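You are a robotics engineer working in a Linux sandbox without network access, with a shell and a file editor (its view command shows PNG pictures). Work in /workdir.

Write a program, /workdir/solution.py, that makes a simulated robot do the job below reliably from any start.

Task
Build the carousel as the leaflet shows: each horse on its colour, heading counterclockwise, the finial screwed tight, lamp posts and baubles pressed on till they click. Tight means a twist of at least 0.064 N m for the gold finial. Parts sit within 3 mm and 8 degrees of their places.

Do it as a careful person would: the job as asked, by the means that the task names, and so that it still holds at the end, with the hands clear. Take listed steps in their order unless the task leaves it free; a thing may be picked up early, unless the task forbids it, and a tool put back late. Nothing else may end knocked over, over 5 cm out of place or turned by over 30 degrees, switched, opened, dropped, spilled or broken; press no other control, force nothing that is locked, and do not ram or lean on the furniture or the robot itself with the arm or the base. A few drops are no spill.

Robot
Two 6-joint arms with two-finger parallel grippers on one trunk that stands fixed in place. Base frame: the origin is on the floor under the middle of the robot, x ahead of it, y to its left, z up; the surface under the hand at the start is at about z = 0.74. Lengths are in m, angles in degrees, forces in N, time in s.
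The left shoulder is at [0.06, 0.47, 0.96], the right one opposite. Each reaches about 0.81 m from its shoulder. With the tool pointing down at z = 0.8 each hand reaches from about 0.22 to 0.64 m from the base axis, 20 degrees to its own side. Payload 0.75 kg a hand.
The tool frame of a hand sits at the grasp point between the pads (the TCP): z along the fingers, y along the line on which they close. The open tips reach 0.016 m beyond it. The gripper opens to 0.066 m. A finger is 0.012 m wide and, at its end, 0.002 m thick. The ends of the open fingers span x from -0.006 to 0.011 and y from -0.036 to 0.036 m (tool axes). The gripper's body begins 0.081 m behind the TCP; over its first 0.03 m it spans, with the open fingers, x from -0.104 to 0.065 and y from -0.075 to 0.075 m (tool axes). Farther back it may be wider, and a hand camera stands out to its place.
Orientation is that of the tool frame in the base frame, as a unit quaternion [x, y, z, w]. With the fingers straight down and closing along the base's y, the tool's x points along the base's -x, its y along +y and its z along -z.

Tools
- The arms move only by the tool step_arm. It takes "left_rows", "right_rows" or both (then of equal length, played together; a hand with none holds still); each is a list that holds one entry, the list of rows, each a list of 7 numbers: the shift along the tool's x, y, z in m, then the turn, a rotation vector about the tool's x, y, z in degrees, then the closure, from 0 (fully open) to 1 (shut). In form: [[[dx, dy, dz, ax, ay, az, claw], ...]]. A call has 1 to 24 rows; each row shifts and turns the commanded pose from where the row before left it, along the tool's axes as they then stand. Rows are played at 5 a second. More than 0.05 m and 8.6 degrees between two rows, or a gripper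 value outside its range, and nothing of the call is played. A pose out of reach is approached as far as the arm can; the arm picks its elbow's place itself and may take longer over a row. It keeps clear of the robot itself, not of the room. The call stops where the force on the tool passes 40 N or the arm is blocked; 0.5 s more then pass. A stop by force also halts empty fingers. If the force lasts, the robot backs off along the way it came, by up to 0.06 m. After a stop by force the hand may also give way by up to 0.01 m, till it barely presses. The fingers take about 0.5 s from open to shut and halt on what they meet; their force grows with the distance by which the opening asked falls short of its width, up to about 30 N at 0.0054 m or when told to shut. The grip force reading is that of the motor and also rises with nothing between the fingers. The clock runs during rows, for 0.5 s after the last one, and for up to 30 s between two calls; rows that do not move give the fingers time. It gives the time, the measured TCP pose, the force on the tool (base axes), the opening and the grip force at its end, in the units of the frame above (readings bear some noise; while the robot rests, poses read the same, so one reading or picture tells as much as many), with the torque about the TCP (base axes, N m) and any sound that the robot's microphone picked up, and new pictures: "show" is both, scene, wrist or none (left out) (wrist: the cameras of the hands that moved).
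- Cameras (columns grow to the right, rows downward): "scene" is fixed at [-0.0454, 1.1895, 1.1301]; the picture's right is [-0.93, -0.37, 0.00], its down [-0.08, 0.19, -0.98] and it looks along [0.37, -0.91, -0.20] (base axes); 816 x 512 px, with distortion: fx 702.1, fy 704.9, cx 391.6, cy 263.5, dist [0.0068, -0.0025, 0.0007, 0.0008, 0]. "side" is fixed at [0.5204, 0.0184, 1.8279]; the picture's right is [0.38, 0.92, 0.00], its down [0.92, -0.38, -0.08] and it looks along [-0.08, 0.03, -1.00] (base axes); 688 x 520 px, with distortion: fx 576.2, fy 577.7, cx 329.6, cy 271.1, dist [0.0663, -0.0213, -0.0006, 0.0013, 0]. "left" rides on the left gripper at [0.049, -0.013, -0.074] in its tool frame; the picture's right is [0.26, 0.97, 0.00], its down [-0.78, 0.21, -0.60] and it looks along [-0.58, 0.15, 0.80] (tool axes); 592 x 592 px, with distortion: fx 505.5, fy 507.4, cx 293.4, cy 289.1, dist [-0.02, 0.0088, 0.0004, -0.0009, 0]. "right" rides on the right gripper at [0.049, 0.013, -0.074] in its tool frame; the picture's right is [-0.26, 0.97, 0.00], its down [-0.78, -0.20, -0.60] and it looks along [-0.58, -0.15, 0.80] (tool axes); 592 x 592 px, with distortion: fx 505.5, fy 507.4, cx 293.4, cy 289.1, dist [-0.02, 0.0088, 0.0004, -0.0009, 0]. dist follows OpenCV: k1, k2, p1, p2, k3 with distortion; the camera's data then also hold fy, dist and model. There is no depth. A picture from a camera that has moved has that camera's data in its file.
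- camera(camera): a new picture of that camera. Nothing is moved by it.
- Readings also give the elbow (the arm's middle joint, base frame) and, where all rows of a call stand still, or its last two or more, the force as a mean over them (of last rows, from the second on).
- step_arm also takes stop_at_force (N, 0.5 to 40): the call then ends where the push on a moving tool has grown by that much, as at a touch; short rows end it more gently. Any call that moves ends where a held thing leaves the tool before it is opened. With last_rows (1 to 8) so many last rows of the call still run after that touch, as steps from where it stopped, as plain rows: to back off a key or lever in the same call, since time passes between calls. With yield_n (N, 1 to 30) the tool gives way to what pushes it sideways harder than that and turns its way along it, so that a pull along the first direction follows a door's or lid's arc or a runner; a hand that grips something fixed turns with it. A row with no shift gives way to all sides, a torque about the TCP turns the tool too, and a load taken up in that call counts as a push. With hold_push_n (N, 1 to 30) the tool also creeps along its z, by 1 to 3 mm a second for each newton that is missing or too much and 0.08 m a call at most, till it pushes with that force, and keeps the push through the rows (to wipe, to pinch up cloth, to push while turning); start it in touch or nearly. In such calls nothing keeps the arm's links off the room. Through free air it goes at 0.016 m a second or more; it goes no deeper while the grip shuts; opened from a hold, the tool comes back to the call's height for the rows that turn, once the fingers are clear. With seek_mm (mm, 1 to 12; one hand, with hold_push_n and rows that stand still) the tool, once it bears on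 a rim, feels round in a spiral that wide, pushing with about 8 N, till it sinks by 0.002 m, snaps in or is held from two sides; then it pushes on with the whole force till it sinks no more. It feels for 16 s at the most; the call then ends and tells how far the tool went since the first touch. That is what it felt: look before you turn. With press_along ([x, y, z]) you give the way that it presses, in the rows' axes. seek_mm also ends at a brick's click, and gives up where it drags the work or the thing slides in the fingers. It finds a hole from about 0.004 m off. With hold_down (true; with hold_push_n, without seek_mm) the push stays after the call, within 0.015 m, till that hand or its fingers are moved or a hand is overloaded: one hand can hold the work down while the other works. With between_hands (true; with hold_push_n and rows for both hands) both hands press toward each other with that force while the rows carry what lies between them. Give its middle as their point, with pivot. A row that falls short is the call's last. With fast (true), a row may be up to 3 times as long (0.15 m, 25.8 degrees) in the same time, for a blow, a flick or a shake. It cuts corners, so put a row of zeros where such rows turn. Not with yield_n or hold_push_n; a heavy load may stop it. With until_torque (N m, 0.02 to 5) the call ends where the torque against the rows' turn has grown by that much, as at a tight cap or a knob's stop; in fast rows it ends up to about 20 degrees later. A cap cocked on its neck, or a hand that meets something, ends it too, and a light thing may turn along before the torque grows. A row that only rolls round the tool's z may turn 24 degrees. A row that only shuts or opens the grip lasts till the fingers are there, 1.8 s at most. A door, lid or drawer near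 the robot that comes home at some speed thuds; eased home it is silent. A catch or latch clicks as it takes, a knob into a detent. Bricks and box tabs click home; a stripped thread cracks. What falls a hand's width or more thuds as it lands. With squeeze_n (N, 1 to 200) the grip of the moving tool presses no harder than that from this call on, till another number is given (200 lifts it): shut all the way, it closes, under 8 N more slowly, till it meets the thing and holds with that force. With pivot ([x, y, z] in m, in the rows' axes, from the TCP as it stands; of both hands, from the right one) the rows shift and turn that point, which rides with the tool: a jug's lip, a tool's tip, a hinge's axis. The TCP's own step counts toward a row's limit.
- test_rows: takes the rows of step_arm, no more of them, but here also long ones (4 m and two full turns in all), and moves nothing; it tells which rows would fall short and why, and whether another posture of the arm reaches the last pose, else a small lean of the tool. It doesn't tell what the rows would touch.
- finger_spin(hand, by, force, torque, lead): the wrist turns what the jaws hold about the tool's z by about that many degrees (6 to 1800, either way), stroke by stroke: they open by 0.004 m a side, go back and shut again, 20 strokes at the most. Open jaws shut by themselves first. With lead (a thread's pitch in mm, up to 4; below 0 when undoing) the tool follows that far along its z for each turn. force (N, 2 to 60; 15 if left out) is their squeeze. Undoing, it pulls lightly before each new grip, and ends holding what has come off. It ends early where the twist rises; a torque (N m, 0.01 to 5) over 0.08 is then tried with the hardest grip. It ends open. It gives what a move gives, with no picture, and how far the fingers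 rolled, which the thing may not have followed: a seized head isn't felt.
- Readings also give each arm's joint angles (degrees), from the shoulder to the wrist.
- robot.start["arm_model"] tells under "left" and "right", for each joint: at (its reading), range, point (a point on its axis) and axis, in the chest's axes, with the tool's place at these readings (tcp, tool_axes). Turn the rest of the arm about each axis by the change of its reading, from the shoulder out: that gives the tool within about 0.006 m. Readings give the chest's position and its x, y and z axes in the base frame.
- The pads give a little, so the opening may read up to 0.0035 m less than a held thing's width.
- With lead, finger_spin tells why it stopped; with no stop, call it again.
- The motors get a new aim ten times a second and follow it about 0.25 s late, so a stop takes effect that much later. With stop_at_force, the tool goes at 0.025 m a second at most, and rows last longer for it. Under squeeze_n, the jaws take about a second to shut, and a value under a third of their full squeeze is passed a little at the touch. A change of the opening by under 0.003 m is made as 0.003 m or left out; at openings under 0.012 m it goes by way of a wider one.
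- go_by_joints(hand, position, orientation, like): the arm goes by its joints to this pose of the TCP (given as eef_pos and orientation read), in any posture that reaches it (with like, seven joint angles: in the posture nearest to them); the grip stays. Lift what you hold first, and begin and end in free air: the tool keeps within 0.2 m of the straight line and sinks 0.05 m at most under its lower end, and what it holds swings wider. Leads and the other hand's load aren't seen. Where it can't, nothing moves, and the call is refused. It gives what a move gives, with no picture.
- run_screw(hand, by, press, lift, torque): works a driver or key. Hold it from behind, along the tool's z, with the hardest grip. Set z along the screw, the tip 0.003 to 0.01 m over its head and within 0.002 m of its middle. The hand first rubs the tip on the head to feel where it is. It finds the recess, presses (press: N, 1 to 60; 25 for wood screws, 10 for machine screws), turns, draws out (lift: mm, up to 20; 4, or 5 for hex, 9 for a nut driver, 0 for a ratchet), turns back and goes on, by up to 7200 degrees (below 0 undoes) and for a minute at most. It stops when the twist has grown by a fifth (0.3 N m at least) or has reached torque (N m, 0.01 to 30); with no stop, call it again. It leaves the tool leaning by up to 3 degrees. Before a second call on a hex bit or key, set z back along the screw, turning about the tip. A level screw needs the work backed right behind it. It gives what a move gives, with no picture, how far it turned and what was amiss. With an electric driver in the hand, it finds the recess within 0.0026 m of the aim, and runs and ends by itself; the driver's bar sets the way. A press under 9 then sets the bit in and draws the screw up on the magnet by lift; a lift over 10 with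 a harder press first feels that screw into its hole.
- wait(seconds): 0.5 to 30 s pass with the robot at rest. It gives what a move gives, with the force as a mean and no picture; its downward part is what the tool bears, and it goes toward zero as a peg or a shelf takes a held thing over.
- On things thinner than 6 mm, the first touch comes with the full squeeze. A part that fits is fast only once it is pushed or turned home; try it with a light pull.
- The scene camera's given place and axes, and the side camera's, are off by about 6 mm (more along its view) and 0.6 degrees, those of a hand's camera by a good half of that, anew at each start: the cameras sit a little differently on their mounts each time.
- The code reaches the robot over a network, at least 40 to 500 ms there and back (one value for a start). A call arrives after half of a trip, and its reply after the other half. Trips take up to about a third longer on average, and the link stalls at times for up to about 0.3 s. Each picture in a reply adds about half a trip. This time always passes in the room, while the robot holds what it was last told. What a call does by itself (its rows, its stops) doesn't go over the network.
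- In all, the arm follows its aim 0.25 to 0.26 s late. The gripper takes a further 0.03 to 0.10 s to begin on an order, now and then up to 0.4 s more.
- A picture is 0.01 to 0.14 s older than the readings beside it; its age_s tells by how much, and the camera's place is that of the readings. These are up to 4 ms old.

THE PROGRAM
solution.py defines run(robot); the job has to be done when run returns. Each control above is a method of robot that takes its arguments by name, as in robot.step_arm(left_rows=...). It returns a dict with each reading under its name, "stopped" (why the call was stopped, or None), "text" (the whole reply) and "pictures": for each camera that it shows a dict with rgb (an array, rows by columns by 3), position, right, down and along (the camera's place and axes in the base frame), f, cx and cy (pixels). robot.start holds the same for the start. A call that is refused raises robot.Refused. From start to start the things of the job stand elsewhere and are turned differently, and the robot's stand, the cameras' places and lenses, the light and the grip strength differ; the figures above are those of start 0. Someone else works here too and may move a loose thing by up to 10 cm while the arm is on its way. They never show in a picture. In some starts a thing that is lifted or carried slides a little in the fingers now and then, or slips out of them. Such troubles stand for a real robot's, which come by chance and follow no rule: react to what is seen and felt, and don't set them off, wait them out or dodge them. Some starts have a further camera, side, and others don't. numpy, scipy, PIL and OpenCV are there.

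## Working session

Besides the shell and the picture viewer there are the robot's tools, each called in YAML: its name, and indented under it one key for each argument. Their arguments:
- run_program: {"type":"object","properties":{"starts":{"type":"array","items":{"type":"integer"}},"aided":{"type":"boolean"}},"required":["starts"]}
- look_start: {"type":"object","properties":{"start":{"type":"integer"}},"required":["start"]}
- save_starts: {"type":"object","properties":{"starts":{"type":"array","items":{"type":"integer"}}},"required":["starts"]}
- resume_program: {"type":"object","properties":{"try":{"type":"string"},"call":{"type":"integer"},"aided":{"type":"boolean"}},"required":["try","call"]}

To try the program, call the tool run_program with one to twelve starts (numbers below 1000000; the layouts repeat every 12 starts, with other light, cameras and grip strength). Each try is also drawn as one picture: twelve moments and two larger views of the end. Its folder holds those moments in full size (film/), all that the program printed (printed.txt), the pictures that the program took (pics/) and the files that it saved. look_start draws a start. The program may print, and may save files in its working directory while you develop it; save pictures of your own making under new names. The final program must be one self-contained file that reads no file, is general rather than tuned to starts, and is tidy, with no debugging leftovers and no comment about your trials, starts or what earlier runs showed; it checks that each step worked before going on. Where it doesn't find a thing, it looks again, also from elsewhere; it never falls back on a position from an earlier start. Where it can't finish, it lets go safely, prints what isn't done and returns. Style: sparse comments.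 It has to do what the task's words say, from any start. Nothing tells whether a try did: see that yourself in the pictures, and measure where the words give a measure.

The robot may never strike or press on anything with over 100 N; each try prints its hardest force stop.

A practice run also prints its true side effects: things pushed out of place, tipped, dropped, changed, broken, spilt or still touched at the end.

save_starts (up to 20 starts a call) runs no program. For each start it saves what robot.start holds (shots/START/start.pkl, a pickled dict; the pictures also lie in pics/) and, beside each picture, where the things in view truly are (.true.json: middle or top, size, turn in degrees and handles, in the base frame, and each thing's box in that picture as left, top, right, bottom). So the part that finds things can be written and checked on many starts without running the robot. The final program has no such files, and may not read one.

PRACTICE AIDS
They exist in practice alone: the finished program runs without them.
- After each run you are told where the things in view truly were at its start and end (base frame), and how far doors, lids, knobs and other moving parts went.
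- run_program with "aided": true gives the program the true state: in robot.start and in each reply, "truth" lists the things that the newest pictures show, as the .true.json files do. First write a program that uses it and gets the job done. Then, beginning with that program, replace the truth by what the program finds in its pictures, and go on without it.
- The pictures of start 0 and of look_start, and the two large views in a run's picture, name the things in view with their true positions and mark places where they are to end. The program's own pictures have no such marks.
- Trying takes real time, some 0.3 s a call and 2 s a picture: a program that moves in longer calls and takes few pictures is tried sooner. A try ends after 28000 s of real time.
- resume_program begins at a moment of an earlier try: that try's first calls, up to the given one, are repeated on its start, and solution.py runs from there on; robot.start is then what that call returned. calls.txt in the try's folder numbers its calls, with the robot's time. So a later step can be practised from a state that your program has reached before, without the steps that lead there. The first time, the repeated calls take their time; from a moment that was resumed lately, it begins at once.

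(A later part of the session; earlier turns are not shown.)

```bash
cd /workdir; python3 -c "
import json,glob,pickle
for i in [0,12,1,13,2,14,3,15,300003,999,4,16,100,5,17,1001,10,22,20002,4242,9,21,54321,777777]:
    th={}
    for f in sorted(glob.glob(f'shots/{i}/pics/*.true.json')):
        for t in json.load(open(f))['things']:
            th[(t['name'],tuple(t['centre']))]=t
    s=pickle.load(open(f'shots/{i}/start.pkl','rb'))
    g=[t for k,t in th.items() if k[0] in ('gold finial','striped canopy')]
    print(i,i%12,[(t['centre'],t['yaw']) for t in g],s['left_eef_pos'],s['right_eef_pos'],s['chest position'],s['pictures']['left']['f'],s['pictures']['left']['cx'],s['pictures']['right']['f'],s['pictures']['side']['position'], s['pictures']['left']['rgb'].shape)
"
```

```text
0 0 [([0.39, 0.314, 0.772], -11.0), ([0.404, 0.19, 0.752], 78.0)] [0.3902, 0.3016, 1.0097] [0.2861, -0.028, 1.0452] [-0.0, 0.0001, 0.96] 505.5 293.4 505.5 [0.5204 0.0184 1.8279] (592, 592, 3)
12 0 [([0.39, 0.314, 0.772], -11.0), ([0.404, 0.19, 0.752], 78.0)] [0.4272, 0.3568, 1.0606] [0.3498, -0.0266, 0.9711] [-0.0001, -0.0, 0.9601] 505.5 293.4 505.5 [0.0989 0.1652 1.7793] (592, 592, 3)
1 1 [([0.427, 0.092, 0.775], 3.0), ([0.498, 0.212, 0.764], -125.0)] [0.3303, 0.1267, 1.036] [0.4145, -0.2819, 1.0384] [-0.0, -0.0002, 0.96] 505.5 293.4 505.5 [0.2569 0.1778 1.7474] (592, 592, 3)
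13 1 [([0.427, 0.092, 0.775], 3.0), ([0.498, 0.212, 0.764], -125.0)] [0.3346, 0.1135, 0.9738] [0.3218, -0.1461, 1.0059] [-0.0, -0.0, 0.9602] 505.5 293.4 505.5 [ 0.2952 -0.3757  1.7672] (592, 592, 3)
2 2 [([0.51, 0.28, 0.775], -90.0), ([0.389, 0.24, 0.752], -166.0)] [0.3509, 0.2779, 1.0366] [0.2835, -0.0525, 1.059] [0.0001, -0.0, 0.96] 505.5 293.4 505.5 [0.3066 0.3523 1.7454] (592, 592, 3)
14 2 [([0.51, 0.28, 0.775], -90.0), ([0.389, 0.24, 0.752], -166.0)] [0.4209, 0.3112, 1.0616] [0.3446, -0.0711, 1.0198] [0.0, -0.0001, 0.96] 505.5 293.4 505.5 [ 0.7133 -0.0256  1.7223] (592, 592, 3)
3 3 [([0.468, 0.081, 0.775], 105.0), ([0.536, 0.221, 0.764], -2.0)] [0.3385, 0.1, 1.0333] [0.3287, -0.259, 1.0972] [-0.0, -0.0, 0.9601] 505.5 293.4 505.5 [ 0.6548 -0.0408  1.7542] (592, 592, 3)
15 3 [([0.468, 0.081, 0.775], 105.0), ([0.536, 0.221, 0.764], -2.0)] [0.3377, 0.1013, 0.9735] [0.3586, -0.2142, 1.0216] [-0.0001, -0.0, 0.9599] 505.5 293.4 505.5 [ 0.2876 -0.0681  1.7612] (592, 592, 3)
300003 3 [([0.468, 0.081, 0.775], 105.0), ([0.536, 0.221, 0.764], -2.0)] [0.3417, 0.0862, 1.0072] [0.3453, -0.2359, 1.0807] [-0.0002, -0.0, 0.9601] 505.5 293.4 505.5 [ 0.6629 -0.156   1.7554] (592, 592, 3)
999 3 [([0.468, 0.081, 0.775], 105.0), ([0.536, 0.221, 0.764], -2.0)] [0.2862, 0.0355, 1.062] [0.2932, -0.1992, 1.1031] [-0.0, 0.0, 0.9601] 505.5 293.4 505.5 [ 0.2828 -0.3751  1.7219] (592, 592, 3)
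4 4 [([0.51, 0.18, 0.775], -90.0), ([0.475, 0.308, 0.764], -32.0)] [0.3223, 0.1472, 1.0627] [0.4008, -0.2447, 1.0101] [-0.0, 0.0, 0.9601] 505.5 293.4 505.5 [0.1277 0.325  2.0606] (592, 592, 3)
16 4 [([0.51, 0.18, 0.775], -90.0), ([0.475, 0.308, 0.764], -32.0)] [0.3167, 0.159, 1.0763] [0.3642, -0.2038, 1.0257] [0.0, 0.0001, 0.96] 505.5 293.4 505.5 [ 0.5624 -0.1774  1.781 ] (592, 592, 3)
100 4 [([0.51, 0.18, 0.775], -90.0), ([0.475, 0.308, 0.764], -32.0)] [0.3373, 0.1055, 1.0372] [0.3703, -0.1914, 0.9972] [-0.0002, -0.0001, 0.96] 505.5 293.4 505.5 [0.0718 0.2838 2.0567] (592, 592, 3)
5 5 [([0.422, 0.226, 0.775], 16.0), ([0.511, 0.344, 0.749], -162.0)] [0.3357, 0.1092, 1.0154] [0.326, -0.1345, 1.0153] [0.0001, -0.0001, 0.96] 505.5 293.4 505.5 [ 0.273  -0.0612  1.7937] (592, 592, 3)
17 5 [([0.422, 0.226, 0.775], 16.0), ([0.511, 0.344, 0.749], -162.0)] [0.3683, 0.1969, 1.0324] [0.3244, -0.1384, 1.0533] [0.0001, -0.0001, 0.9599] 505.5 293.4 505.5 [ 0.1547 -0.3227  2.0895] (592, 592, 3)
1001 5 [([0.422, 0.226, 0.775], 16.0), ([0.511, 0.344, 0.749], -162.0)] [0.3658, 0.2015, 1.0248] [0.3824, -0.1646, 0.9733] [0.0001, 0.0001, 0.9599] 505.5 293.4 505.5 [ 0.2114 -0.212   1.7587] (592, 592, 3)
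10 10 [([0.51, 0.08, 0.775], -90.0), ([0.462, 0.202, 0.764], 78.0)] [0.3442, 0.0764, 0.9726] [0.3468, -0.2336, 1.0485] [0.0, -0.0, 0.9599] 505.5 293.4 505.5 [0.263  0.0223 1.7645] (592, 592, 3)
22 10 [([0.51, 0.08, 0.775], -90.0), ([0.462, 0.202, 0.764], 78.0)] [0.2784, 0.0795, 1.0663] [0.3504, -0.2281, 1.0157] [-0.0, -0.0, 0.9601] 505.5 293.4 505.5 [0.218  0.0617 1.7465] (592, 592, 3)
20002 10 [([0.51, 0.08, 0.775], -90.0), ([0.462, 0.202, 0.764], 78.0)] [0.342, 0.0883, 1.0189] [0.3751, -0.248, 1.0624] [-0.0002, -0.0, 0.9599] 505.5 293.4 505.5 [0.1189 0.2511 2.0425] (592, 592, 3)
4242 6 [([0.396, 0.218, 0.772], -94.0), ([0.509, 0.359, 0.752], -173.0)] [0.3342, 0.1134, 0.9737] [0.3167, -0.1569, 1.0395] [-0.0001, -0.0, 0.96] 505.5 293.4 505.5 [0.5346 0.0381 2.1733] (592, 592, 3)
9 9 [([0.406, 0.203, 0.773], 93.0), ([0.41, 0.088, 0.749], 105.0)] [0.2747, 0.0901, 1.0586] [0.264, -0.118, 1.077] [-0.0001, 0.0001, 0.9598] 505.5 293.4 505.5 [ 0.2488 -0.2333  1.7873] (592, 592, 3)
21 9 [([0.406, 0.203, 0.773], 93.0), ([0.41, 0.088, 0.749], 105.0)] [0.3373, 0.104, 1.0376] [0.3199, -0.7243, 1.0528] [0.0001, -0.0001, 0.9599] 505.5 293.4 505.5 [ 0.1061 -0.4448  1.8786] (592, 592, 3)
54321 9 [([0.406, 0.203, 0.773], 93.0), ([0.41, 0.088, 0.749], 105.0)] [0.3337, 0.1144, 1.0039] [0.3129, -0.1641, 1.085] [0.0, 0.0, 0.96] 505.5 293.4 505.5 [0.2678 0.1303 1.788 ] (592, 592, 3)
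777777 9 [([0.406, 0.203, 0.773], 93.0), ([0.41, 0.088, 0.749], 105.0)] [0.3358, 0.1094, 1.0374] [0.3199, -0.7245, 1.0681] [-0.0, 0.0001, 0.9601] 505.5 293.4 505.5 [ 0.1407 -0.5001  1.8749] (592, 592, 3)
```

```bash
cd /workdir; cat > solution.py <<'EOF'
import numpy as np, os, sys, time
from scipy.spatial.transform import Rotation as Ro

def tool(az, lean, roll=0.0):
    # az: heading of the lean; lean: angle from straight down
    R0 = np.array([[-1,0,0],[0,1,0],[0,0,-1.0]])
    return Ro.from_euler('z',az,degrees=True).as_matrix() @ Ro.from_euler('y',-lean,degrees=True).as_matrix() @ R0 @ Ro.from_euler('z',roll,degrees=True).as_matrix()

def run(robot):
    print(os.getcwd(), [m for m in dir(robot) if not m.startswith('_')])
    print(robot.start.keys())
    def go(hand,p,R):
        try:
            r=robot.go_by_joints(hand=hand,position=list(p),orientation=list(Ro.from_matrix(R).as_quat()))
            print('GO',p,np.round(Ro.from_matrix(R).as_quat(),3)); print(r['text'])
        except robot.Refused as e:
            print('refused',e)
    def cam(h):
        r=robot.camera(camera=h); print(r.keys(), r['text'])
    go('right',[0.35,-0.35,1.0],tool(20,0))
    go('left',[0.60,0.20,1.03],tool(-10,80)); cam('left')
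    go('left',[0.66,0.22,0.97],tool(0,70)); cam('left')
    go('left',[0.66,0.10,0.97],tool(-10,70)); cam('left')
    go('left',[0.63,0.20,0.88],tool(0,70)); cam('left')
    go('left',[0.63,0.08,0.88],tool(-10,70)); cam('left')
    go('left',[0.50,0.10,0.88],tool(-30,30)); cam('left')
    go('left',[0.50,0.10,0.83],tool(-30,45)); cam('left')
    r=robot.step_arm(left_rows=[[[0,0,0,0,0,0,1]]*3],show='both'); print(r['text'])
    r=robot.step_arm(left_rows=[[[0,0,0,0,0,0,1]]*3]); print(r['text'])
    r=robot.step_arm(left_rows=[[[0,0,0,0,0,0,0]]*3]); print(r['text'])
    r=robot.test_rows(left_rows=[[[0,0,0.3,0,0,0,0]]]); print(r)
    r=robot.wait(seconds=0.5); print(r['text'])
EOF
```

```text
(no output)
```

run_program:
  starts: [0]
  aided: true

```text
start 0: the program ran to its end; ended at 23 s after 20 calls; force stops 0; side effects: none; picture: runs/003_start0/film.png
truly, at the start (base frame, m): pink horse middle [0.371, -0.019, 0.784], turned 127.0 degrees; teal horse middle [0.383, 0.048, 0.784], turned -172.0 degrees; purple horse middle [0.53, -0.045, 0.789], turned -90.0 degrees; white horse middle [0.31, -0.138, 0.784], turned 173.0 degrees; lower column middle [0.474, -0.33, 0.765], turned -93.0 degrees; upper column middle [0.53, -0.195, 0.797], turned -90.0 degrees; striped canopy middle [0.39, 0.314, 0.772], turned -11.0 degrees; lamp post middle [0.653, -0.068, 0.753], turned -6.0 degrees; lamp post middle [0.578, -0.094, 0.759], turned -20.0 degrees; lamp post middle [0.605, 0.199, 0.759], turned -74.0 degrees; lamp post middle [0.578, -0.155, 0.759], turned 57.0 degrees; gold finial middle [0.404, 0.19, 0.752], turned 78.0 degrees; purple bauble middle [0.572, 0.396, 0.76], turned 142.0 degrees; purple bauble middle [0.627, 0.343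, 0.763], turned -90.0 degrees; purple bauble middle [0.629, 0.073, 0.76], turned -143.0 degrees; purple bauble middle [0.666, 0.113, 0.748], turned -91.0 degrees
truly, at the end (base frame, m): pink horse middle [0.371, -0.019, 0.784], turned 127.0 degrees; teal horse middle [0.383, 0.048, 0.784], turned -172.0 degrees; purple horse middle [0.53, -0.045, 0.789], turned -90.0 degrees; white horse middle [0.31, -0.138, 0.784], turned 173.0 degrees; lower column middle [0.474, -0.33, 0.765], turned -93.0 degrees; upper column middle [0.53, -0.195, 0.797], turned -90.0 degrees; striped canopy middle [0.39, 0.314, 0.772], turned -11.0 degrees; lamp post middle [0.653, -0.068, 0.753], turned -6.0 degrees; lamp post middle [0.578, -0.094, 0.759], turned -20.0 degrees; lamp post middle [0.605, 0.199, 0.759], turned -74.0 degrees; lamp post middle [0.578, -0.155, 0.759], turned 57.0 degrees; gold finial middle [0.404, 0.19, 0.752], turned 78.0 degrees; purple bauble middle [0.572, 0.396, 0.76], turned 142.0 degrees; purple bauble middle [0.627, 0.343, 0.763], turned -90.0 degrees; purple bauble middle [0.629, 0.073, 0.76], turned -143.0 degrees; purple bauble middle [0.666, 0.113, 0.748], turned -91.0 degrees
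0.474, -0.33, 0.765], 'size': [0.034, 0.034, 0.05], 'yaw': -93.0, 'tilt': 0, 'foot_top_z': [0.74, 0.79]}, {'name': 'upper column', 'centre': [0.53, -0.195, 0.797], 'size': [0.034, 0.034, 0.104], 'yaw': -90.0, 'tilt': 0, 'foot_top_z': [0.745, 0.849]}, {'name': 'striped canopy', 'centre': [0.39, 0.314, 0.772], 'size': [0.145, 0.145, 0.046], 'yaw': -11.0, 'tilt': 7, 'foot_top_z': [0.739, 0.805]}, {'name': 'lamp post', 'centre': [0.653, -0.068, 0.753], 'size': [0.014, 0.014, 0.046], 'yaw': -6.0, 'tilt': 112, 'foot_top_z': [0.737, 0.769]}, {'name': 'lamp post', 'centre': [0.578, -0.094, 0.759], 'size': [0.014, 0.014, 0.046], 'yaw': -20.0, 'tilt': 90, 'foot_top_z': [0.751, 0.768]}, {'name': 'lamp post', 'centre': [0.605, 0.199, 0.759], 'size': [0.014, 0.014, 0.046], 'yaw': -74.0, 'tilt': 90, 'foot_top_z': [0.751, 0.767]}, {'name': 'lamp post', 'centre': [0.578, -0.155, 0.759], 'size': [0.014, 0.014, 0.046], 'yaw': 57.0, 'tilt': 90, 'foot_top_z': [0.751, 0.767]}, {'name': 'gold finial', 'centre': [0.404, 0.19, 0.752], 'size': [0.024, 0.024, 0.035], 'yaw': 78.0, 'tilt': 86, 'foot_top_z': [0.739, 0.766]}, {'name': 'purple bauble', 'centre': [0.572, 0.396, 0.76], 'size': [0.016, 0.016, 0.022], 'yaw': 142.0, 'tilt': 83, 'foot_top_z': [0.75, 0.769]}, {'name': 'purple bauble', 'centre': [0.627, 0.343, 0.763], 'size': [0.016, 0.016, 0.022], 'yaw': -90.0, 'tilt': 0, 'foot_top_z': [0.752, 0.774]}, {'name': 'purple bauble', 'centre': [0.629, 0.073, 0.76], 'size': [0.016, 0.016, 0.022], 'yaw': -143.0, 'tilt': 83, 'foot_top_z': [0.75, 0.769]}, {'name': 'purple bauble', 'centre': [0.666, 0.113, 0.748], 'size': [0.016, 0.016, 0.022], 'yaw': -91.0, 'tilt': 83, 'foot_top_z': [0.738, 0.757]}], 'pictures': {}}
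time_s: 22.5
left_eef_pos: [0.5003, 0.1038, 0.8241]
left_orientation: [0.239, 0.894, -0.096, 0.366]
left_contact_force: [-0.2, 0.2, 2.6]
left_mean force: [0.16, 0.77, 2.91]
left_moment: [-0.06, 0.03, -0.03]
left_opening: 0.066
left_grip_force: 0.1
left_joint angles: [43.0, 34.4, 0.0, 99.2, -73.1, 9.7, 82.1]
left_elbow: [0.22, 0.3209, 1.174]
right_eef_pos: [0.349, -0.3481, 0.9934]
right_orientation: [-0.173, 0.985, -0.003, -0.009]
right_contact_force: [6.0, 3.2, 1.2]
right_mean force: [6.09, 3.75, 1.74]
right_moment: [0.03, 0.06, -0.11]
right_opening: 0.066
right_grip_force: 0.1
right_joint angles: [22.9, -6.3, 0.0, 110.1, -0.1, 77.4, 3.0]
right_elbow: [0.084, -0.4601, 1.265]
chest position: [-0.0, 0.0001, 0.96]
chest axes: [[1.0, 0.0, 0.0], [0.0, 1.0, 0.0], [0.0, 0.0, 1.0]]
```

```bash
cd /workdir; ls -R runs/003_start0; cat runs/003_start0/calls.txt; cut -c1-400 runs/003_start0/printed.txt | grep -v -E "^right_|chest" | head -230
```

```text
runs/003_start0:
calls.txt
film
film.png
pics
printed.txt
solution.py

runs/003_start0/film:
00_0s.png
01_0s.png
02_5s.png
03_5s.png
04_11s.png
05_11s.png
06_16s.png
07_16s.png
08_18s.png
09_18s.png
10_23s.png
11_23s.png

runs/003_start0/pics:
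000_left.json
000_left.png
000_right.json
000_right.png
000_scene.json
000_scene.png
000_side.json
000_side.png
004_left.json
004_left.png
006_left.json
006_left.png
008_left.json
008_left.png
010_left.json
010_left.png
013_left.json
013_left.png
015_left.json
015_left.png
018_left.json
018_left.png
019_left.json
019_left.png
019_scene.json
019_scene.png
1 2.1 s go_by_joints
2 5.1 s go_by_joints
3 5.2 s camera
4 6.7 s go_by_joints
5 6.9 s camera
6 8.2 s go_by_joints
7 8.3 s camera
8 9.8 s go_by_joints
9 10.0 s camera
10 11.3 s go_by_joints
11 11.4 s camera
12 14.0 s go_by_joints
13 14.2 s camera
14 16.3 s go_by_joints
15 16.4 s camera
16 18.2 s step_arm
17 19.6 s step_arm
18 21.2 s step_arm
19 21.4 s test_rows
20 22.5 s wait
/workdir/runs/003_start0 ['Refused', 'start']
GO [0.35, -0.35, 1.0] [-0.174  0.985  0.     0.   ]
time_s: 2.1
left_eef_pos: [0.3907, 0.3012, 1.0097]
left_orientation: [0.0, 1.0, 0.004, -0.009]
left_contact_force: [3.2, -0.7, 0.7]
left_moment: [-0.06, 0.07, -0.01]
left_opening: 0.066
left_grip_force: 0.0
left_joint angles: [27.0, 3.7, 0.0, 95.2, 0.1, 82.2, 26.9]
left_elbow: [0.13, 0.434, 1.2559]
GO [0.6, 0.2, 1.03] [ 0.067  0.763 -0.056  0.64 ]
time_s: 5.1
left_eef_pos: [0.6013, 0.2025, 1.0235]
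left_orientation: [0.064, 0.768, -0.055, 0.634]
left_contact_force: [-0.5, 1.8, 2.7]
left_moment: [-0.02, 0.02, -0.11]
left_opening: 0.066
left_grip_force: 0.1
left_joint angles: [34.0, 21.2, 0.0, 100.3, 52.8, -30.4, -43.6]
left_elbow: [0.1961, 0.378, 1.2181]
dict_keys(['stopped', 'text', 'taken', 'truth', 'pictures']) taken
GO [0.66, 0.22, 0.97] [0.    0.819 0.    0.574]
time_s: 6.7
left_eef_pos: [0.655, 0.2189, 0.9557]
left_orientation: [0.005, 0.825, 0.004, 0.565]
left_contact_force: [-9.4, 4.7, 0.9]
left_moment: [0.0, -0.04, 0.05]
left_opening: 0.066
left_grip_force: 0.1
left_joint angles: [31.6, 34.2, 0.0, 85.0, 81.8, -29.6, -68.8]
left_elbow: [0.2461, 0.3561, 1.175]
dict_keys(['stopped', 'text', 'taken', 'truth', 'pictures']) taken
GO [0.66, 0.1, 0.97] [ 0.071  0.816 -0.05   0.571]
time_s: 8.2
left_eef_pos: [0.6559, 0.1004, 0.9537]
left_orientation: [0.075, 0.823, -0.046, 0.561]
left_contact_force: [-9.5, 7.8, 1.5]
left_moment: [0.03, 0.0, 0.04]
left_opening: 0.066
left_grip_force: 0.0
left_joint angles: [39.3, 44.4, 0.0, 66.3, 97.1, -27.4, -86.9]
left_elbow: [0.255, 0.3101, 1.1329]
dict_keys(['stopped', 'text', 'taken', 'truth', 'pictures']) taken
GO [0.63, 0.2, 0.88] [0.    0.819 0.    0.574]
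time_s: 9.8
left_eef_pos: [0.6252, 0.1989, 0.855]
left_orientation: [0.01, 0.83, 0.007, 0.558]
left_contact_force: [8.1, -6.0, -4.6]
left_moment: [-0.02, 0.12, -0.05]
left_opening: 0.066
left_grip_force: 0.1
left_joint angles: [35.5, 43.4, 0.0, 90.1, 65.6, -36.3, -47.0]
left_elbow: [0.2629, 0.3252, 1.1371]
dict_keys(['stopped', 'text', 'taken', 'truth', 'pictures']) taken
GO [0.63, 0.08, 0.88] [ 0.071  0.816 -0.05   0.571]
time_s: 11.3
left_eef_pos: [0.6251, 0.082, 0.8657]
left_orientation: [0.076, 0.822, -0.045, 0.563]
left_contact_force: [-8.5, 6.6, 3.1]
left_moment: [0.01, -0.03, 0.09]
left_opening: 0.066
left_grip_force: 0.0
left_joint angles: [43.0, 51.1, 0.0, 72.1, 76.6, -31.6, -61.7]
left_elbow: [0.258, 0.285, 1.1019]
dict_keys(['stopped', 'text', 'taken', 'truth', 'pictures']) taken
GO [0.5, 0.1, 0.88] [ 0.25   0.933 -0.067  0.25 ]
time_s: 14.0
left_eef_pos: [0.4947, 0.1002, 0.8587]
left_orientation: [0.257, 0.936, -0.06, 0.234]
left_contact_force: [7.8, -7.3, -2.7]
left_moment: [-0.08, -0.06, -0.05]
left_opening: 0.066
left_grip_force: 0.1
left_joint angles: [42.4, 33.5, 0.0, 84.9, -10.4, 34.8, 18.8]
left_elbow: [0.2193, 0.3251, 1.1771]
dict_keys(['stopped', 'text', 'taken', 'truth', 'pictures']) taken
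GO [0.5, 0.1, 0.83] [ 0.239  0.892 -0.099  0.37 ]
time_s: 16.3
left_eef_pos: [0.5011, 0.104, 0.8247]
left_orientation: [0.236, 0.895, -0.096, 0.365]
left_contact_force: [1.0, 0.6, 1.4]
left_moment: [0.08, -0.01, 0.04]
left_opening: 0.066
left_grip_force: 0.1
left_joint angles: [42.9, 34.4, 0.0, 99.0, -72.4, 9.8, 81.8]
left_elbow: [0.22, 0.3209, 1.174]
dict_keys(['stopped', 'text', 'taken', 'truth', 'pictures']) taken
time_s: 18.2
left_eef_pos: [0.5003, 0.1039, 0.824]
left_orientation: [0.236, 0.896, -0.097, 0.365]
left_contact_force: [0.2, 0.0, 0.7]
left_mean force: [0.18, -0.31, 1.43]
left_moment: [-0.02, -0.04, 0.07]
left_opening: 0.0
left_grip_force: 23.6
left_joint angles: [42.9, 34.4, 0.0, 99.2, -72.7, 9.7, 82.1]
left_elbow: [0.22, 0.3209, 1.174]
left joints allow a turn about the tool's z of: [260.0, -90.0]
time_s: 19.6
left_eef_pos: [0.5003, 0.1039, 0.824]
left_orientation: [0.236, 0.896, -0.097, 0.365]
left_contact_force: [0.0, -0.5, 0.2]
left_mean force: [0.02, 0.01, 0.66]
left_moment: [0.05, -0.01, 0.09]
left_opening: 0.0
left_grip_force: 23.2
left_joint angles: [42.9, 34.4, 0.0, 99.2, -72.7, 9.7, 82.1]
left_elbow: [0.22, 0.3209, 1.174]
left joints allow a turn about the tool's z of: [260.0, -90.0]
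time_s: 21.2
left_eef_pos: [0.5003, 0.1038, 0.8241]
left_orientation: [0.239, 0.894, -0.096, 0.366]
left_contact_force: [-0.1, 1.0, 2.6]
left_mean force: [0.15, 0.48, 2.36]
left_moment: [-0.06, 0.01, -0.05]
left_opening: 0.066
left_grip_force: 0.1
left_joint angles: [43.0, 34.4, 0.0, 99.2, -73.1, 9.7, 82.1]
left_elbow: [0.22, 0.3209, 1.174]
left joints allow a turn about the tool's z of: [260.0, -90.0]
{'stopped': None, 'text': 'left hand would fall short: row 1 (row 1: joint 2 at its end (1 is at the shoulder); short by 0.127 m and 0.0 degrees; no clear posture reaches the last pose from here)', 'left hand would fall short': 'row 1 (row 1: joint 2 at its end (1 is at the shoulder); short by 0.127 m and 0.0 degrees; no clear posture reaches the last pose from here)', 'truth': [{'name': 'pink hor
time_s: 22.5
left_eef_pos: [0.5003, 0.1038, 0.8241]
left_orientation: [0.239, 0.894, -0.096, 0.366]
left_contact_force: [-0.2, 0.2, 2.6]
left_mean force: [0.16, 0.77, 2.91]
left_moment: [-0.06, 0.03, -0.03]
left_opening: 0.066
left_grip_force: 0.1
left_joint angles: [43.0, 34.4, 0.0, 99.2, -73.1, 9.7, 82.1]
left_elbow: [0.22, 0.3209, 1.174]
```

View /workdir/runs/003_start0/film.png

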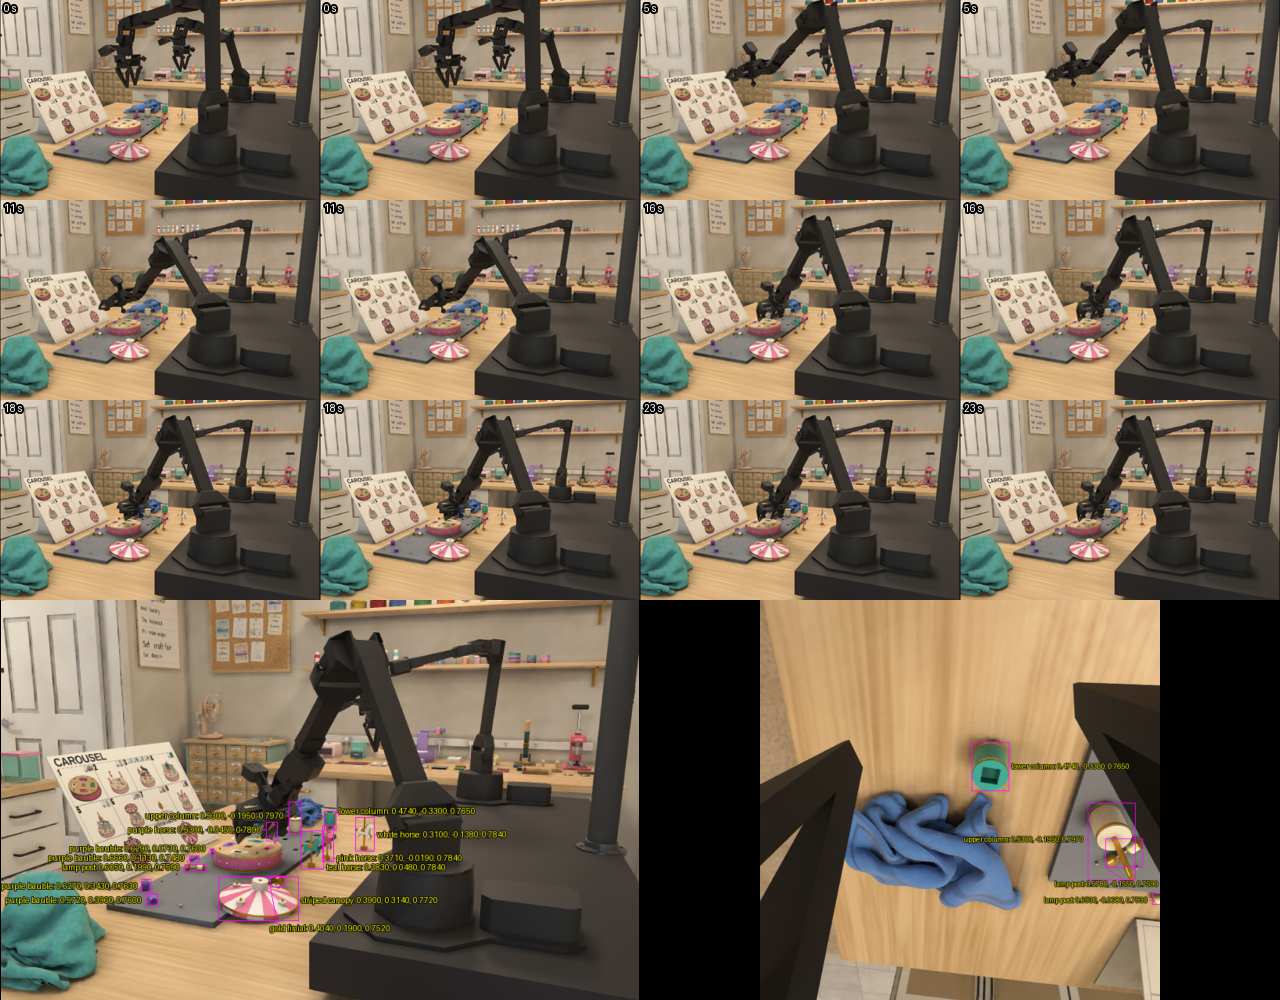

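```bash
cd /workdir; cat > mont.py <<'EOF'
import sys,cv2,numpy as np
def mont(files,out,cols=3,scale=1.0,rot=False,labels=None):
    ims=[cv2.imread(f) if isinstance(f,str) else f for f in files]
    if rot: ims=[i[::-1,::-1].copy() for i in ims]
    if scale!=1: ims=[cv2.resize(i,None,fx=scale,fy=scale,interpolation=cv2.INTER_CUBIC if scale>1 else cv2.INTER_AREA) for i in ims]
    H=max(i.shape[0] for i in ims);W=max(i.shape[1] for i in ims)
    cols=min(cols,len(ims))
    rows=(len(ims)+cols-1)//cols
    m=np.zeros((rows*H,cols*W,3),np.uint8)
    for k,i in enumerate(ims):
        y,x=k//cols*H,k%cols*W
        m[y:y+i.shape[0],x:x+i.shape[1]]=i
        lab=labels[k] if labels else (files[k].split('/')[-1][:-4] if isinstance(files[k],str) else str(k))
        cv2.putText(m,lab,(x+4,y+16),0,0.5,(0,0,0),3);cv2.putText(m,lab,(x+4,y+16),0,0.5,(0,255,255),1)
    cv2.imwrite(out,m)
if __name__=='__main__':
    import argparse
    a=argparse.ArgumentParser();a.add_argument('f',nargs='+');a.add_argument('-o',default='v/m.png');a.add_argument('-c',type=int,default=3);a.add_argument('-s',type=float,default=1);a.add_argument('-r',action='store_true')
    a=a.parse_args();mont(a.f,a.o,a.c,a.s,a.r)
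EOF
python3 mont.py -r runs/003_start0/pics/0{04,06,08,10,13,15,18}_left.png runs/003_start0/pics/019_left.png -c 4 -s 0.75
```

```text
(no output)
```

View /workdir/v/m.png

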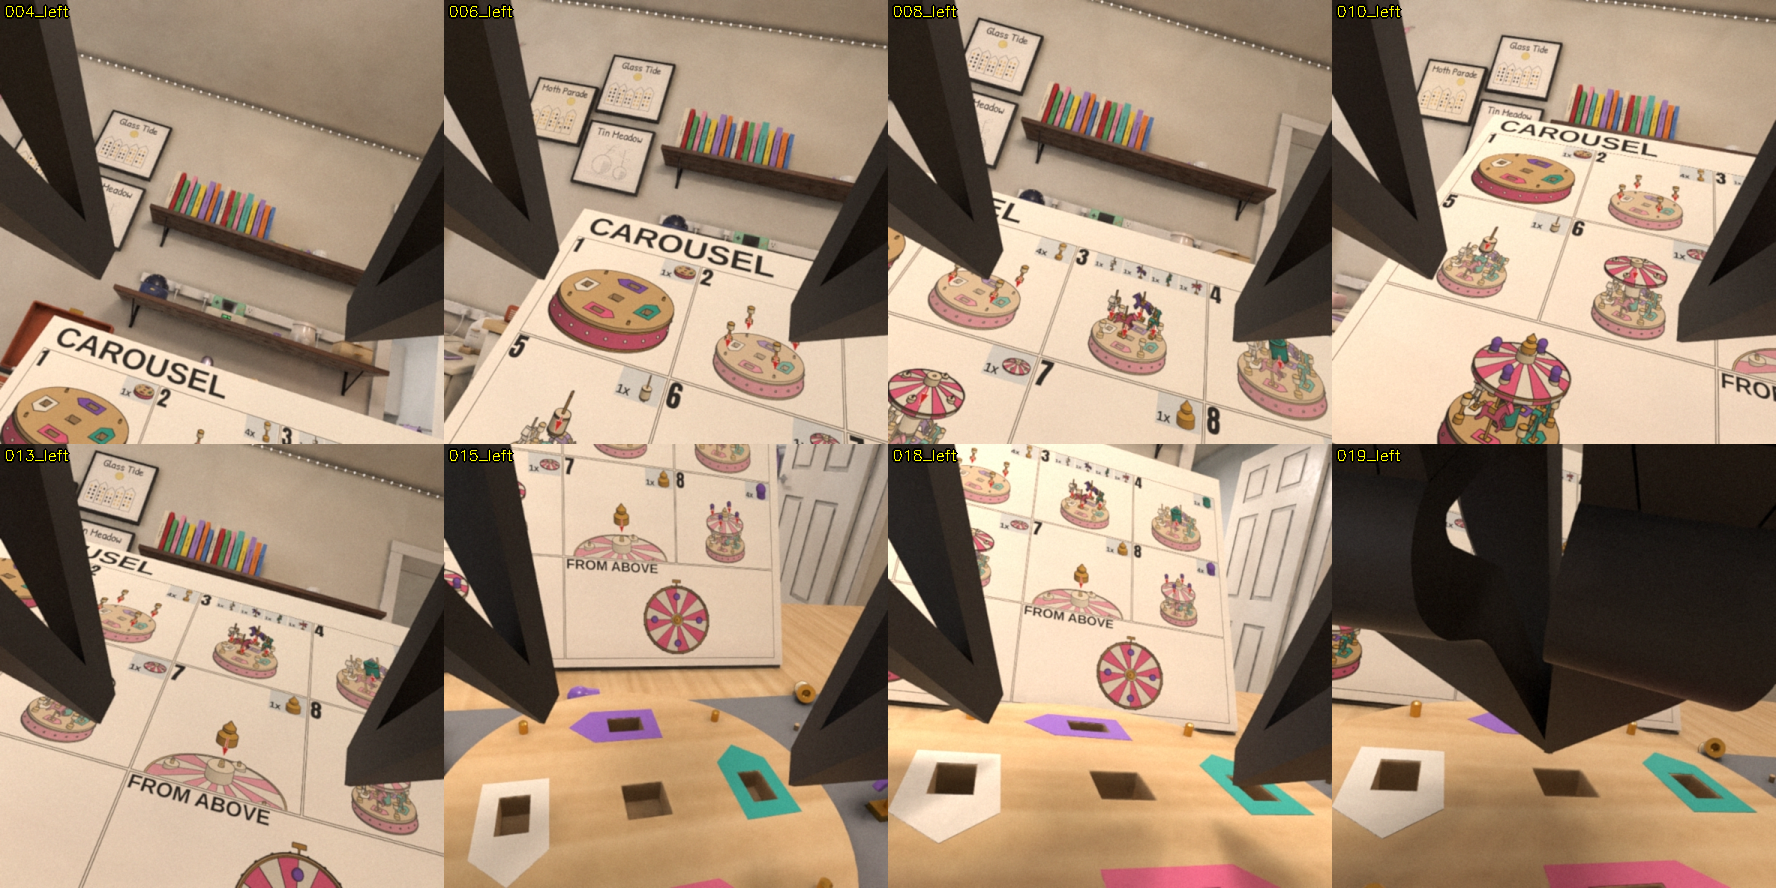

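```bash
cd /workdir; df -h . | tail -1; free -g; which gcc g++ cc; python3 -c "import numba" ; python3 -c "import matplotlib; print('mpl')"; python3 -c "import mujoco"; pip list 2>/dev/null | head -40; mkdir -p dev; cat > dev/kin.py <<'EOF'
import numpy as np
from scipy.spatial.transform import Rotation as Ro
D=np.pi/180
def rv(v): return Ro.from_rotvec(v).as_matrix()
def Rz(a): c,s=np.cos(a),np.sin(a); return np.array([[c,-s,0],[s,c,0],[0,0,1.]])
def Ry(a): c,s=np.cos(a),np.sin(a); return np.array([[c,0,s],[0,1.,0],[-s,0,c]])
def Rx(a): c,s=np.cos(a),np.sin(a); return np.array([[1.,0,0],[0,c,-s],[0,s,c]])
def T(R,p):
    M=np.eye(4);M[:3,:3]=R;M[:3,3]=p;return M
SG={'left':-1,'right':1}
def sh(h): return np.array([0.06,-0.47*SG[h],0.96])
L1=np.hypot(.3,.06);A1=np.arctan2(.06,.3);L2=.3;L3=.1997
def q6(j): return np.array([j[0],j[1],j[3],j[4],j[5],j[6]])*D
def q7(q): q=np.asarray(q)/D; return [q[0],q[1],0.0,q[2],q[3],q[4],q[5]]
def fk(h,q,full=False):
    s=SG[h]; R1=Rz(s*q[0]); R2=R1@Ry(q[1]); e=sh(h)+R2@np.array([.06,0,.3])
    R3=R2@Ry(q[2]); w=e+R3[:,2]*L2; R4=R3@Rz(s*q[3]); R5=R4@Ry(q[4]); R6=R5@Rz(s*q[5])
    p=w+R6[:,2]*L3
    if full:
        ax=np.array([[0,0,s],R1[:,1],R1[:,1],s*R3[:,2],R4[:,1],s*R5[:,2]]); pt=np.array([sh(h),sh(h),e,w,w,w])
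        J=np.vstack([np.cross(ax,p-pt).T,ax.T])
        return T(R6,p),J,e,w
    return T(R6,p)
def ik(h,M,near=None):
    s=SG[h]; w=M[:3,3]-M[:3,2]*L3-sh(h); d=np.linalg.norm(w)
    if d>L1+L2-1e-6: return None
    a=np.arctan2(w[1],w[0]); el=np.arctan2(np.hypot(w[0],w[1]),w[2])
    b=np.arccos((L1*L1+d*d-L2*L2)/(2*L1*d)); c=np.arccos((L2*L2+d*d-L1*L1)/(2*L2*d))
    q2=el-b-A1; q3=el+c-q2
    R=(Rz(a)@Ry(q2+q3)).T@M[:3,:3]
    out=[]
    for f in (1,-1):
        q5=f*np.arccos(np.clip(R[2,2],-1,1)); q4=np.arctan2(f*R[1,2],f*R[0,2]); q6_=np.arctan2(f*R[2,1],-f*R[2,0])
        out.append(np.array([s*a,q2,q3,s*q4,q5,s*q6_]))
    if near is None: return out[0]
    return min(out,key=lambda q:np.abs(q-near).sum())
def tool(az,lean,roll=0.0):
    return Rz(az*D)@Ry(np.pi-lean*D)@Rz(roll*D)
def pose(r,h): return T(Ro.from_quat(r[h+'_orientation']).as_matrix(),r[h+'_eef_pos'])
def lookat(h,eye,at,spin=0):
    # tool pose with the camera at eye looking at `at`
    s=SG[h]
    al=np.array([-.58,-.15*s,.80]);al/=np.linalg.norm(al)
    d=np.array(at,float)-eye;d/=np.linalg.norm(d)
    R0=tool(np.arctan2(*(np.array(eye)-sh(h))[1::-1])/D,20)@Rz(spin*D)
    a=R0@al; ax=np.cross(a,d); R=rv(ax/np.linalg.norm(ax)*np.arccos(a@d))@R0
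    return T(R,np.array(eye)-R@np.array([.049,.013*s,-.074]))
EOF
cat > dev/logr.py <<'EOF'
import pickle,time
class Log:
    def __init__(s,robot):
        s._r=robot; s.Refused=robot.Refused; s.start=robot.start; s._f=open('log.pkl','wb'); s.n=0
        pickle.dump(('start',{},robot.start,time.time()),s._f); s._f.flush()
    def __getattr__(s,name):
        f=getattr(s._r,name)
        def g(**k):
            s.n+=1
            r=f(**k); pickle.dump((name,k,r,time.time()),s._f); s._f.flush(); return r
        return g
def load(d):
    out=[]
    with open(d+'/log.pkl','rb') as f:
        while True:
            try: out.append(pickle.load(f))
            except EOFError: break
    return out
EOF
cd dev; python3 -c "
from kin import *
import pickle
for i in (0,3,21):
  s=pickle.load(open(f'../shots/{i}/start.pkl','rb'))
  for h in ('left','right'):
    q=q6(s['arm_model'][h]['at']); M=fk(h,q); P=pose(s,h)
    print(np.round((M-P)[:3,3]*1000,2),np.abs(M-P)[:3,:3].max(), np.round(ik(h,P)/D-q/D,2))
    p=s['pictures'][h]; C=T(np.c_[p['right'],p['down'],p['along']],p['position']); print(np.round(np.linalg.inv(P)@C,4)[:3])
"
```

```text
/dev/vda        252G  1.6G   80G   2% /
               total        used        free      shared  buff/cache   available
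Mem:               3           0           3           0           0           3
Swap:              0           0           0
[ 0.3  -0.36 -0.03] 0.0010698065325687837 [-0.05 -0.05  0.06  0.03  0.04  0.  ]
[[ 2.555e-01 -7.756e-01 -5.771e-01  4.890e-02]
 [ 9.668e-01  2.047e-01  1.527e-01 -1.410e-02]
 [-4.000e-04 -5.970e-01  8.022e-01 -7.440e-02]]
[ 0.14  0.36 -0.18] 0.0021883716549147645 [ 0.03 -0.09  0.12 -0.08 -0.02  0.13]
[[-2.550e-01 -7.769e-01 -5.757e-01  4.900e-02]
 [ 9.669e-01 -2.054e-01 -1.514e-01  1.220e-02]
 [-6.000e-04 -5.952e-01  8.036e-01 -7.370e-02]]
[ 0.2  -0.37 -0.06] 0.0014291538042176671 [ 0.02 -0.06  0.08 -0.07  0.02  0.04]
[[ 0.2555 -0.7754 -0.5775  0.0493]
 [ 0.9669  0.2058  0.1517 -0.0138]
 [ 0.0012 -0.5971  0.8022 -0.0745]]
[0.24 0.2  0.03] 0.0016195859464872338 [ 0.01 -0.13  0.16 -0.02 -0.13  0.04]
[[-2.570e-01 -7.757e-01 -5.764e-01  4.890e-02]
 [ 9.664e-01 -2.059e-01 -1.539e-01  1.240e-02]
 [ 6.000e-04 -5.966e-01  8.025e-01 -7.360e-02]]
[ 0.26 -0.17 -0.3 ] 0.0003000004043667917 [ 0.02 -0.05  0.02 -0.01  0.05  0.02]
[[ 2.573e-01 -7.743e-01 -5.782e-01  4.910e-02]
 [ 9.663e-01  2.066e-01  1.533e-01 -1.360e-02]
 [ 8.000e-04 -5.982e-01  8.014e-01 -7.440e-02]]
[ 0.29 -0.35  0.03] 0.0014115003072225187 [-0.01 -0.13  0.17  0.03 -0.1   0.07]
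[[-2.550e-01 -7.756e-01 -5.775e-01  4.890e-02]
 [ 9.669e-01 -2.050e-01 -1.518e-01  1.240e-02]
 [-7.000e-04 -5.971e-01  8.022e-01 -7.350e-02]]which: no gcc in (/usr/local/sbin:/usr/local/bin:/usr/sbin:/usr/bin:/sbin:/bin)
which: no g++ in (/usr/local/sbin:/usr/local/bin:/usr/sbin:/usr/bin:/sbin:/bin)
which: no cc in (/usr/local/sbin:/usr/local/bin:/usr/sbin:/usr/bin:/sbin:/bin)
Traceback (most recent call last):
  File "<string>", line 1, in <module>
    import numba
ModuleNotFoundError: No module named 'numba'
Traceback (most recent call last):
  File "<string>", line 1, in <module>
    import matplotlib; print('mpl')
    ^^^^^^^^^^^^^^^^^
ModuleNotFoundError: No module named 'matplotlib'
```

```bash
cd /workdir; cat > solution.py <<'EOF'
import sys; sys.path.insert(0,'/workdir/dev')
from kin import *
from logr import Log
def run(robot):
    robot=Log(robot)
    can=[t for t in robot.start['truth'] if t['name']=='purple horse'][0]
    y0={-0.045:0.1,-0.145:0.0,-0.245:-0.1}[can['centre'][1]]
    C=np.array([0.51,y0,0.78])
    def go(h,M):
        q=ik(h,M)
        if q is None: print('unreach'); return False
        try:
            robot.go_by_joints(hand=h,position=list(M[:3,3]),orientation=list(Ro.from_matrix(M[:3,:3]).as_quat()),like=q7(q)); return True
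        except robot.Refused as e:
            print('refused',e); return False
    rng=np.random.default_rng(1)
    for h in ('left','right'):
        s=SG[h]; o='left' if h=='right' else 'right'
        go(o,T(tool(0,0),[0.33,0.5*s,1.05]))
        n=0
        while n<22:
            eye=C+[rng.uniform(-.2,.06),-s*rng.uniform(-.08,.2),rng.uniform(.15,.28)]
            M=lookat(h,eye,C+[*rng.uniform(-.02,.02,2),0],rng.uniform(-90,90))
            q=ik(h,M)
            if q is None or M[2,3]<0.90 or q[2]<20*D or abs(q[5])>160*D or abs(q[3])>100*D or q[1]>68*D or q[4]>120*D or q[4]<15*D or M[2,2]>-0.6: continue
            if go(h,M):
                n+=1; robot.step_arm(**{h+'_rows':[[[0]*7]]},show='wrist')
    h='right'
    go(h,T(tool(40,25),[0.5,y0-0.05,0.92]))
    for ax in range(3):
        for d in [2]*6+[-2]*12+[2]*6:
            row=[0]*7; row[ax]=d/1000
            robot.step_arm(right_rows=[[row,[0]*7]])
EOF
```

```text
(no output)
```

run_program:
  starts: [0,4,1]
  aided: true

```text
start 0: the program ran to its end; ended at 198 s after 162 calls; force stops 0; side effects: none; picture: runs/004_start0/film.png
truly, at the start (base frame, m): pink horse middle [0.371, -0.019, 0.784], turned 127.0 degrees; teal horse middle [0.383, 0.048, 0.784], turned -172.0 degrees; purple horse middle [0.53, -0.045, 0.789], turned -90.0 degrees; white horse middle [0.31, -0.138, 0.784], turned 173.0 degrees; lower column middle [0.474, -0.33, 0.765], turned -93.0 degrees; upper column middle [0.53, -0.195, 0.797], turned -90.0 degrees; striped canopy middle [0.39, 0.314, 0.772], turned -11.0 degrees; lamp post middle [0.653, -0.068, 0.753], turned -6.0 degrees; lamp post middle [0.578, -0.094, 0.759], turned -20.0 degrees; lamp post middle [0.605, 0.199, 0.759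], turned -74.0 degrees; lamp post middle [0.578, -0.155, 0.759], turned 57.0 degrees; gold finial middle [0.404, 0.19, 0.752], turned 78.0 degrees; purple bauble middle [0.572, 0.396, 0.76], turned 142.0 degrees; purple bauble middle [0.627, 0.343, 0.763], turned -90.0 degrees; purple bauble middle [0.629, 0.073, 0.76], turned -143.0 degrees; purple bauble middle [0.666, 0.113, 0.748], turned -91.0 degrees
truly, at the end (base frame, m): pink horse middle [0.371, -0.019, 0.784], turned 127.0 degrees; teal horse middle [0.383, 0.048, 0.784], turned -172.0 degrees; purple horse middle [0.53, -0.045, 0.789], turned -90.0 degrees; white horse middle [0.31, -0.138, 0.784], turned 173.0 degrees; lower column middle [0.474, -0.33, 0.765], turned -93.0 degrees; upper column middle [0.53, -0.195, 0.797], turned -90.0 degrees; striped canopy middle [0.39, 0.314, 0.772], turned -11.0 degrees; lamp post middle [0.653, -0.068, 0.753], turned -6.0 degrees; lamp post middle [0.578, -0.094, 0.759], turned -20.0 degrees; lamp post middle [0.605, 0.199, 0.759], turned -74.0 degrees; lamp post middle [0.578, -0.155, 0.759], turned 57.0 degrees; gold finial middle [0.404, 0.19, 0.752], turned 78.0 degrees; purple bauble middle [0.572, 0.396, 0.76], turned 142.0 degrees; purple bauble middle [0.627, 0.343, 0.763], turned -90.0 degrees; purple bauble middle [0.629, 0.073, 0.76], turned -143.0 degrees; purple bauble middle [0.666, 0.113, 0.748], turned -91.0 degrees
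unreach

start 4: the program ran to its end; ended at 197 s after 163 calls; force stops 0; side effects: none; picture: runs/004_start4/film.png
truly, at the start (base frame, m): pink horse middle [0.403, -0.268, 0.784], turned 68.0 degrees; teal horse middle [0.465, -0.145, 0.789], turned -90.0 degrees; purple horse middle [0.53, -0.145, 0.789], turned -90.0 degrees; white horse middle [0.53, -0.23, 0.789], turned -90.0 degrees; lower column middle [0.329, -0.373, 0.765], turned -146.0 degrees; upper column middle [0.341, -0.063, 0.792], turned 151.0 degrees; striped canopy middle [0.51, 0.18, 0.775], turned -90.0 degrees; lamp post middle [0.656, -0.185, 0.753], turned -60.0 degrees; lamp post middle [0.625, -0.068, 0.759], turned -22.0 degrees; lamp post middle [0.64, -0.222, 0.759], turned -74.0 degrees; lamp post middle [0.615, -0.302, 0.759], turned -3.0 degrees; gold finial middle [0.475, 0.308, 0.764], turned -32.0 degrees; purple bauble middle [0.611, 0.281, 0.76], turned 17.0 degrees; purple bauble middle [0.564, 0.297, 0.76], turned 66.0 degrees; purple bauble middle [0.682, 0.232, 0.748], turned 82.0 degrees; purple bauble middle [0.637, 0.094, 0.76], turned -37.0 degrees
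truly, at the end (base frame, m): pink horse middle [0.403, -0.268, 0.784], turned 68.0 degrees; teal horse middle [0.465, -0.145, 0.789], turned -90.0 degrees; purple horse middle [0.53, -0.145, 0.789], turned -90.0 degrees; white horse middle [0.53, -0.23, 0.789], turned -90.0 degrees; lower column middle [0.329, -0.373, 0.765], turned -146.0 degrees; upper column middle [0.341, -0.063, 0.792], turned 151.0 degrees; striped canopy middle [0.51, 0.18, 0.775], turned -90.0 degrees; lamp post middle [0.656, -0.185, 0.753], turned -60.0 degrees; lamp post middle [0.625, -0.068, 0.759], turned -22.0 degrees; lamp post middle [0.64, -0.222, 0.759], turned -74.0 degrees; lamp post middle [0.615, -0.302, 0.759], turned -3.0 degrees; gold finial middle [0.475, 0.308, 0.764], turned -32.0 degrees; purple bauble middle [0.611, 0.281, 0.76], turned 17.0 degrees; purple bauble middle [0.564, 0.297, 0.76], turned 66.0 degrees; purple bauble middle [0.682, 0.232, 0.748], turned 82.0 degrees; purple bauble middle [0.637, 0.094, 0.76], turned -37.0 degrees

start 1: the program ran to its end; ended at 209 s after 163 calls; force stops 0; side effects: none; picture: runs/004_start1/film.png
truly, at the start (base frame, m): pink horse middle [0.318, -0.239, 0.784], turned -108.0 degrees; teal horse middle [0.355, -0.107, 0.784], turned 8.0 degrees; purple horse middle [0.53, -0.245, 0.789], turned -90.0 degrees; white horse middle [0.325, -0.159, 0.784], turned -109.0 degrees; lower column middle [0.462, -0.452, 0.765], turned -54.0 degrees; upper column middle [0.355, -0.412, 0.757], turned -67.0 degrees; striped canopy middle [0.427, 0.092, 0.775], turned 3.0 degrees; lamp post middle [0.629, -0.318, 0.759], turned -18.0 degrees; lamp post middle [0.676, -0.306, 0.747], turned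 38.0 degrees; lamp post middle [0.642, -0.192, 0.759], turned 58.0 degrees; lamp post middle [0.606, -0.402, 0.759], turned -65.0 degrees; gold finial middle [0.498, 0.212, 0.764], turned -125.0 degrees; purple bauble middle [0.565, 0.167, 0.76], turned 21.0 degrees; purple bauble middle [0.629, 0.172, 0.76], turned 72.0 degrees; purple bauble middle [0.638, -0.081, 0.76], turned -20.0 degrees; purple bauble middle [0.602, 0.09, 0.76], turned -58.0 degrees
truly, at the end (base frame, m): pink horse middle [0.318, -0.239, 0.784], turned -108.0 degrees; teal horse middle [0.355, -0.107, 0.784], turned 8.0 degrees; purple horse middle [0.53, -0.245, 0.789], turned -90.0 degrees; white horse middle [0.325, -0.159, 0.784], turned -109.0 degrees; lower column middle [0.462, -0.452, 0.765], turned -54.0 degrees; upper column middle [0.355, -0.412, 0.757], turned -67.0 degrees; striped canopy middle [0.427, 0.092, 0.775], turned 3.0 degrees; lamp post middle [0.629, -0.318, 0.759], turned -18.0 degrees; lamp post middle [0.676, -0.306, 0.747], turned 38.0 degrees; lamp post middle [0.642, -0.192, 0.759], turned 58.0 degrees; lamp post middle [0.606, -0.402, 0.759], turned -65.0 degrees; gold finial middle [0.498, 0.212, 0.764], turned -125.0 degrees; purple bauble middle [0.565, 0.167, 0.76], turned 21.0 degrees; purple bauble middle [0.629, 0.172, 0.76], turned 72.0 degrees; purple bauble middle [0.638, -0.081, 0.76], turned -20.0 degrees; purple bauble middle [0.602, 0.09, 0.76], turned -58.0 degrees
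```

```bash
cd /workdir/dev; python3 -c "
from logr import *
import collections,numpy as np
for d in ('0','4','1'):
    L=load('../runs/004_start'+d); t=[l[3] for l in L]; print(t[0]%10000,t[-1]%10000)
    c=collections.defaultdict(list)
    for a,b in zip(L,L[1:]): c[b[0],len(b[2].get('pictures',{}))].append(b[3]-a[3])
    print({k:(len(v),round(np.mean(v),2)) for k,v in c.items()})
"; cd ..; python3 mont.py -r $(ls runs/004_start0/pics/*_left.png | sed -n '2,13p') $(ls runs/004_start0/pics/*_right.png | sed -n '2,9p') -c 5 -s 0.6
```

```text
6671.904443740845 7019.6632442474365
{('go_by_joints', 0): (46, np.float64(2.96)), ('step_arm', 1): (44, np.float64(2.07)), ('step_arm', 0): (72, np.float64(1.67))}
6671.795612335205 7018.4224400520325
{('go_by_joints', 0): (47, np.float64(2.89)), ('step_arm', 1): (44, np.float64(2.08)), ('step_arm', 0): (72, np.float64(1.66))}
6672.1005663871765 7041.695929050446
{('go_by_joints', 0): (47, np.float64(3.07)), ('step_arm', 1): (44, np.float64(2.24)), ('step_arm', 0): (72, np.float64(1.76))}
```

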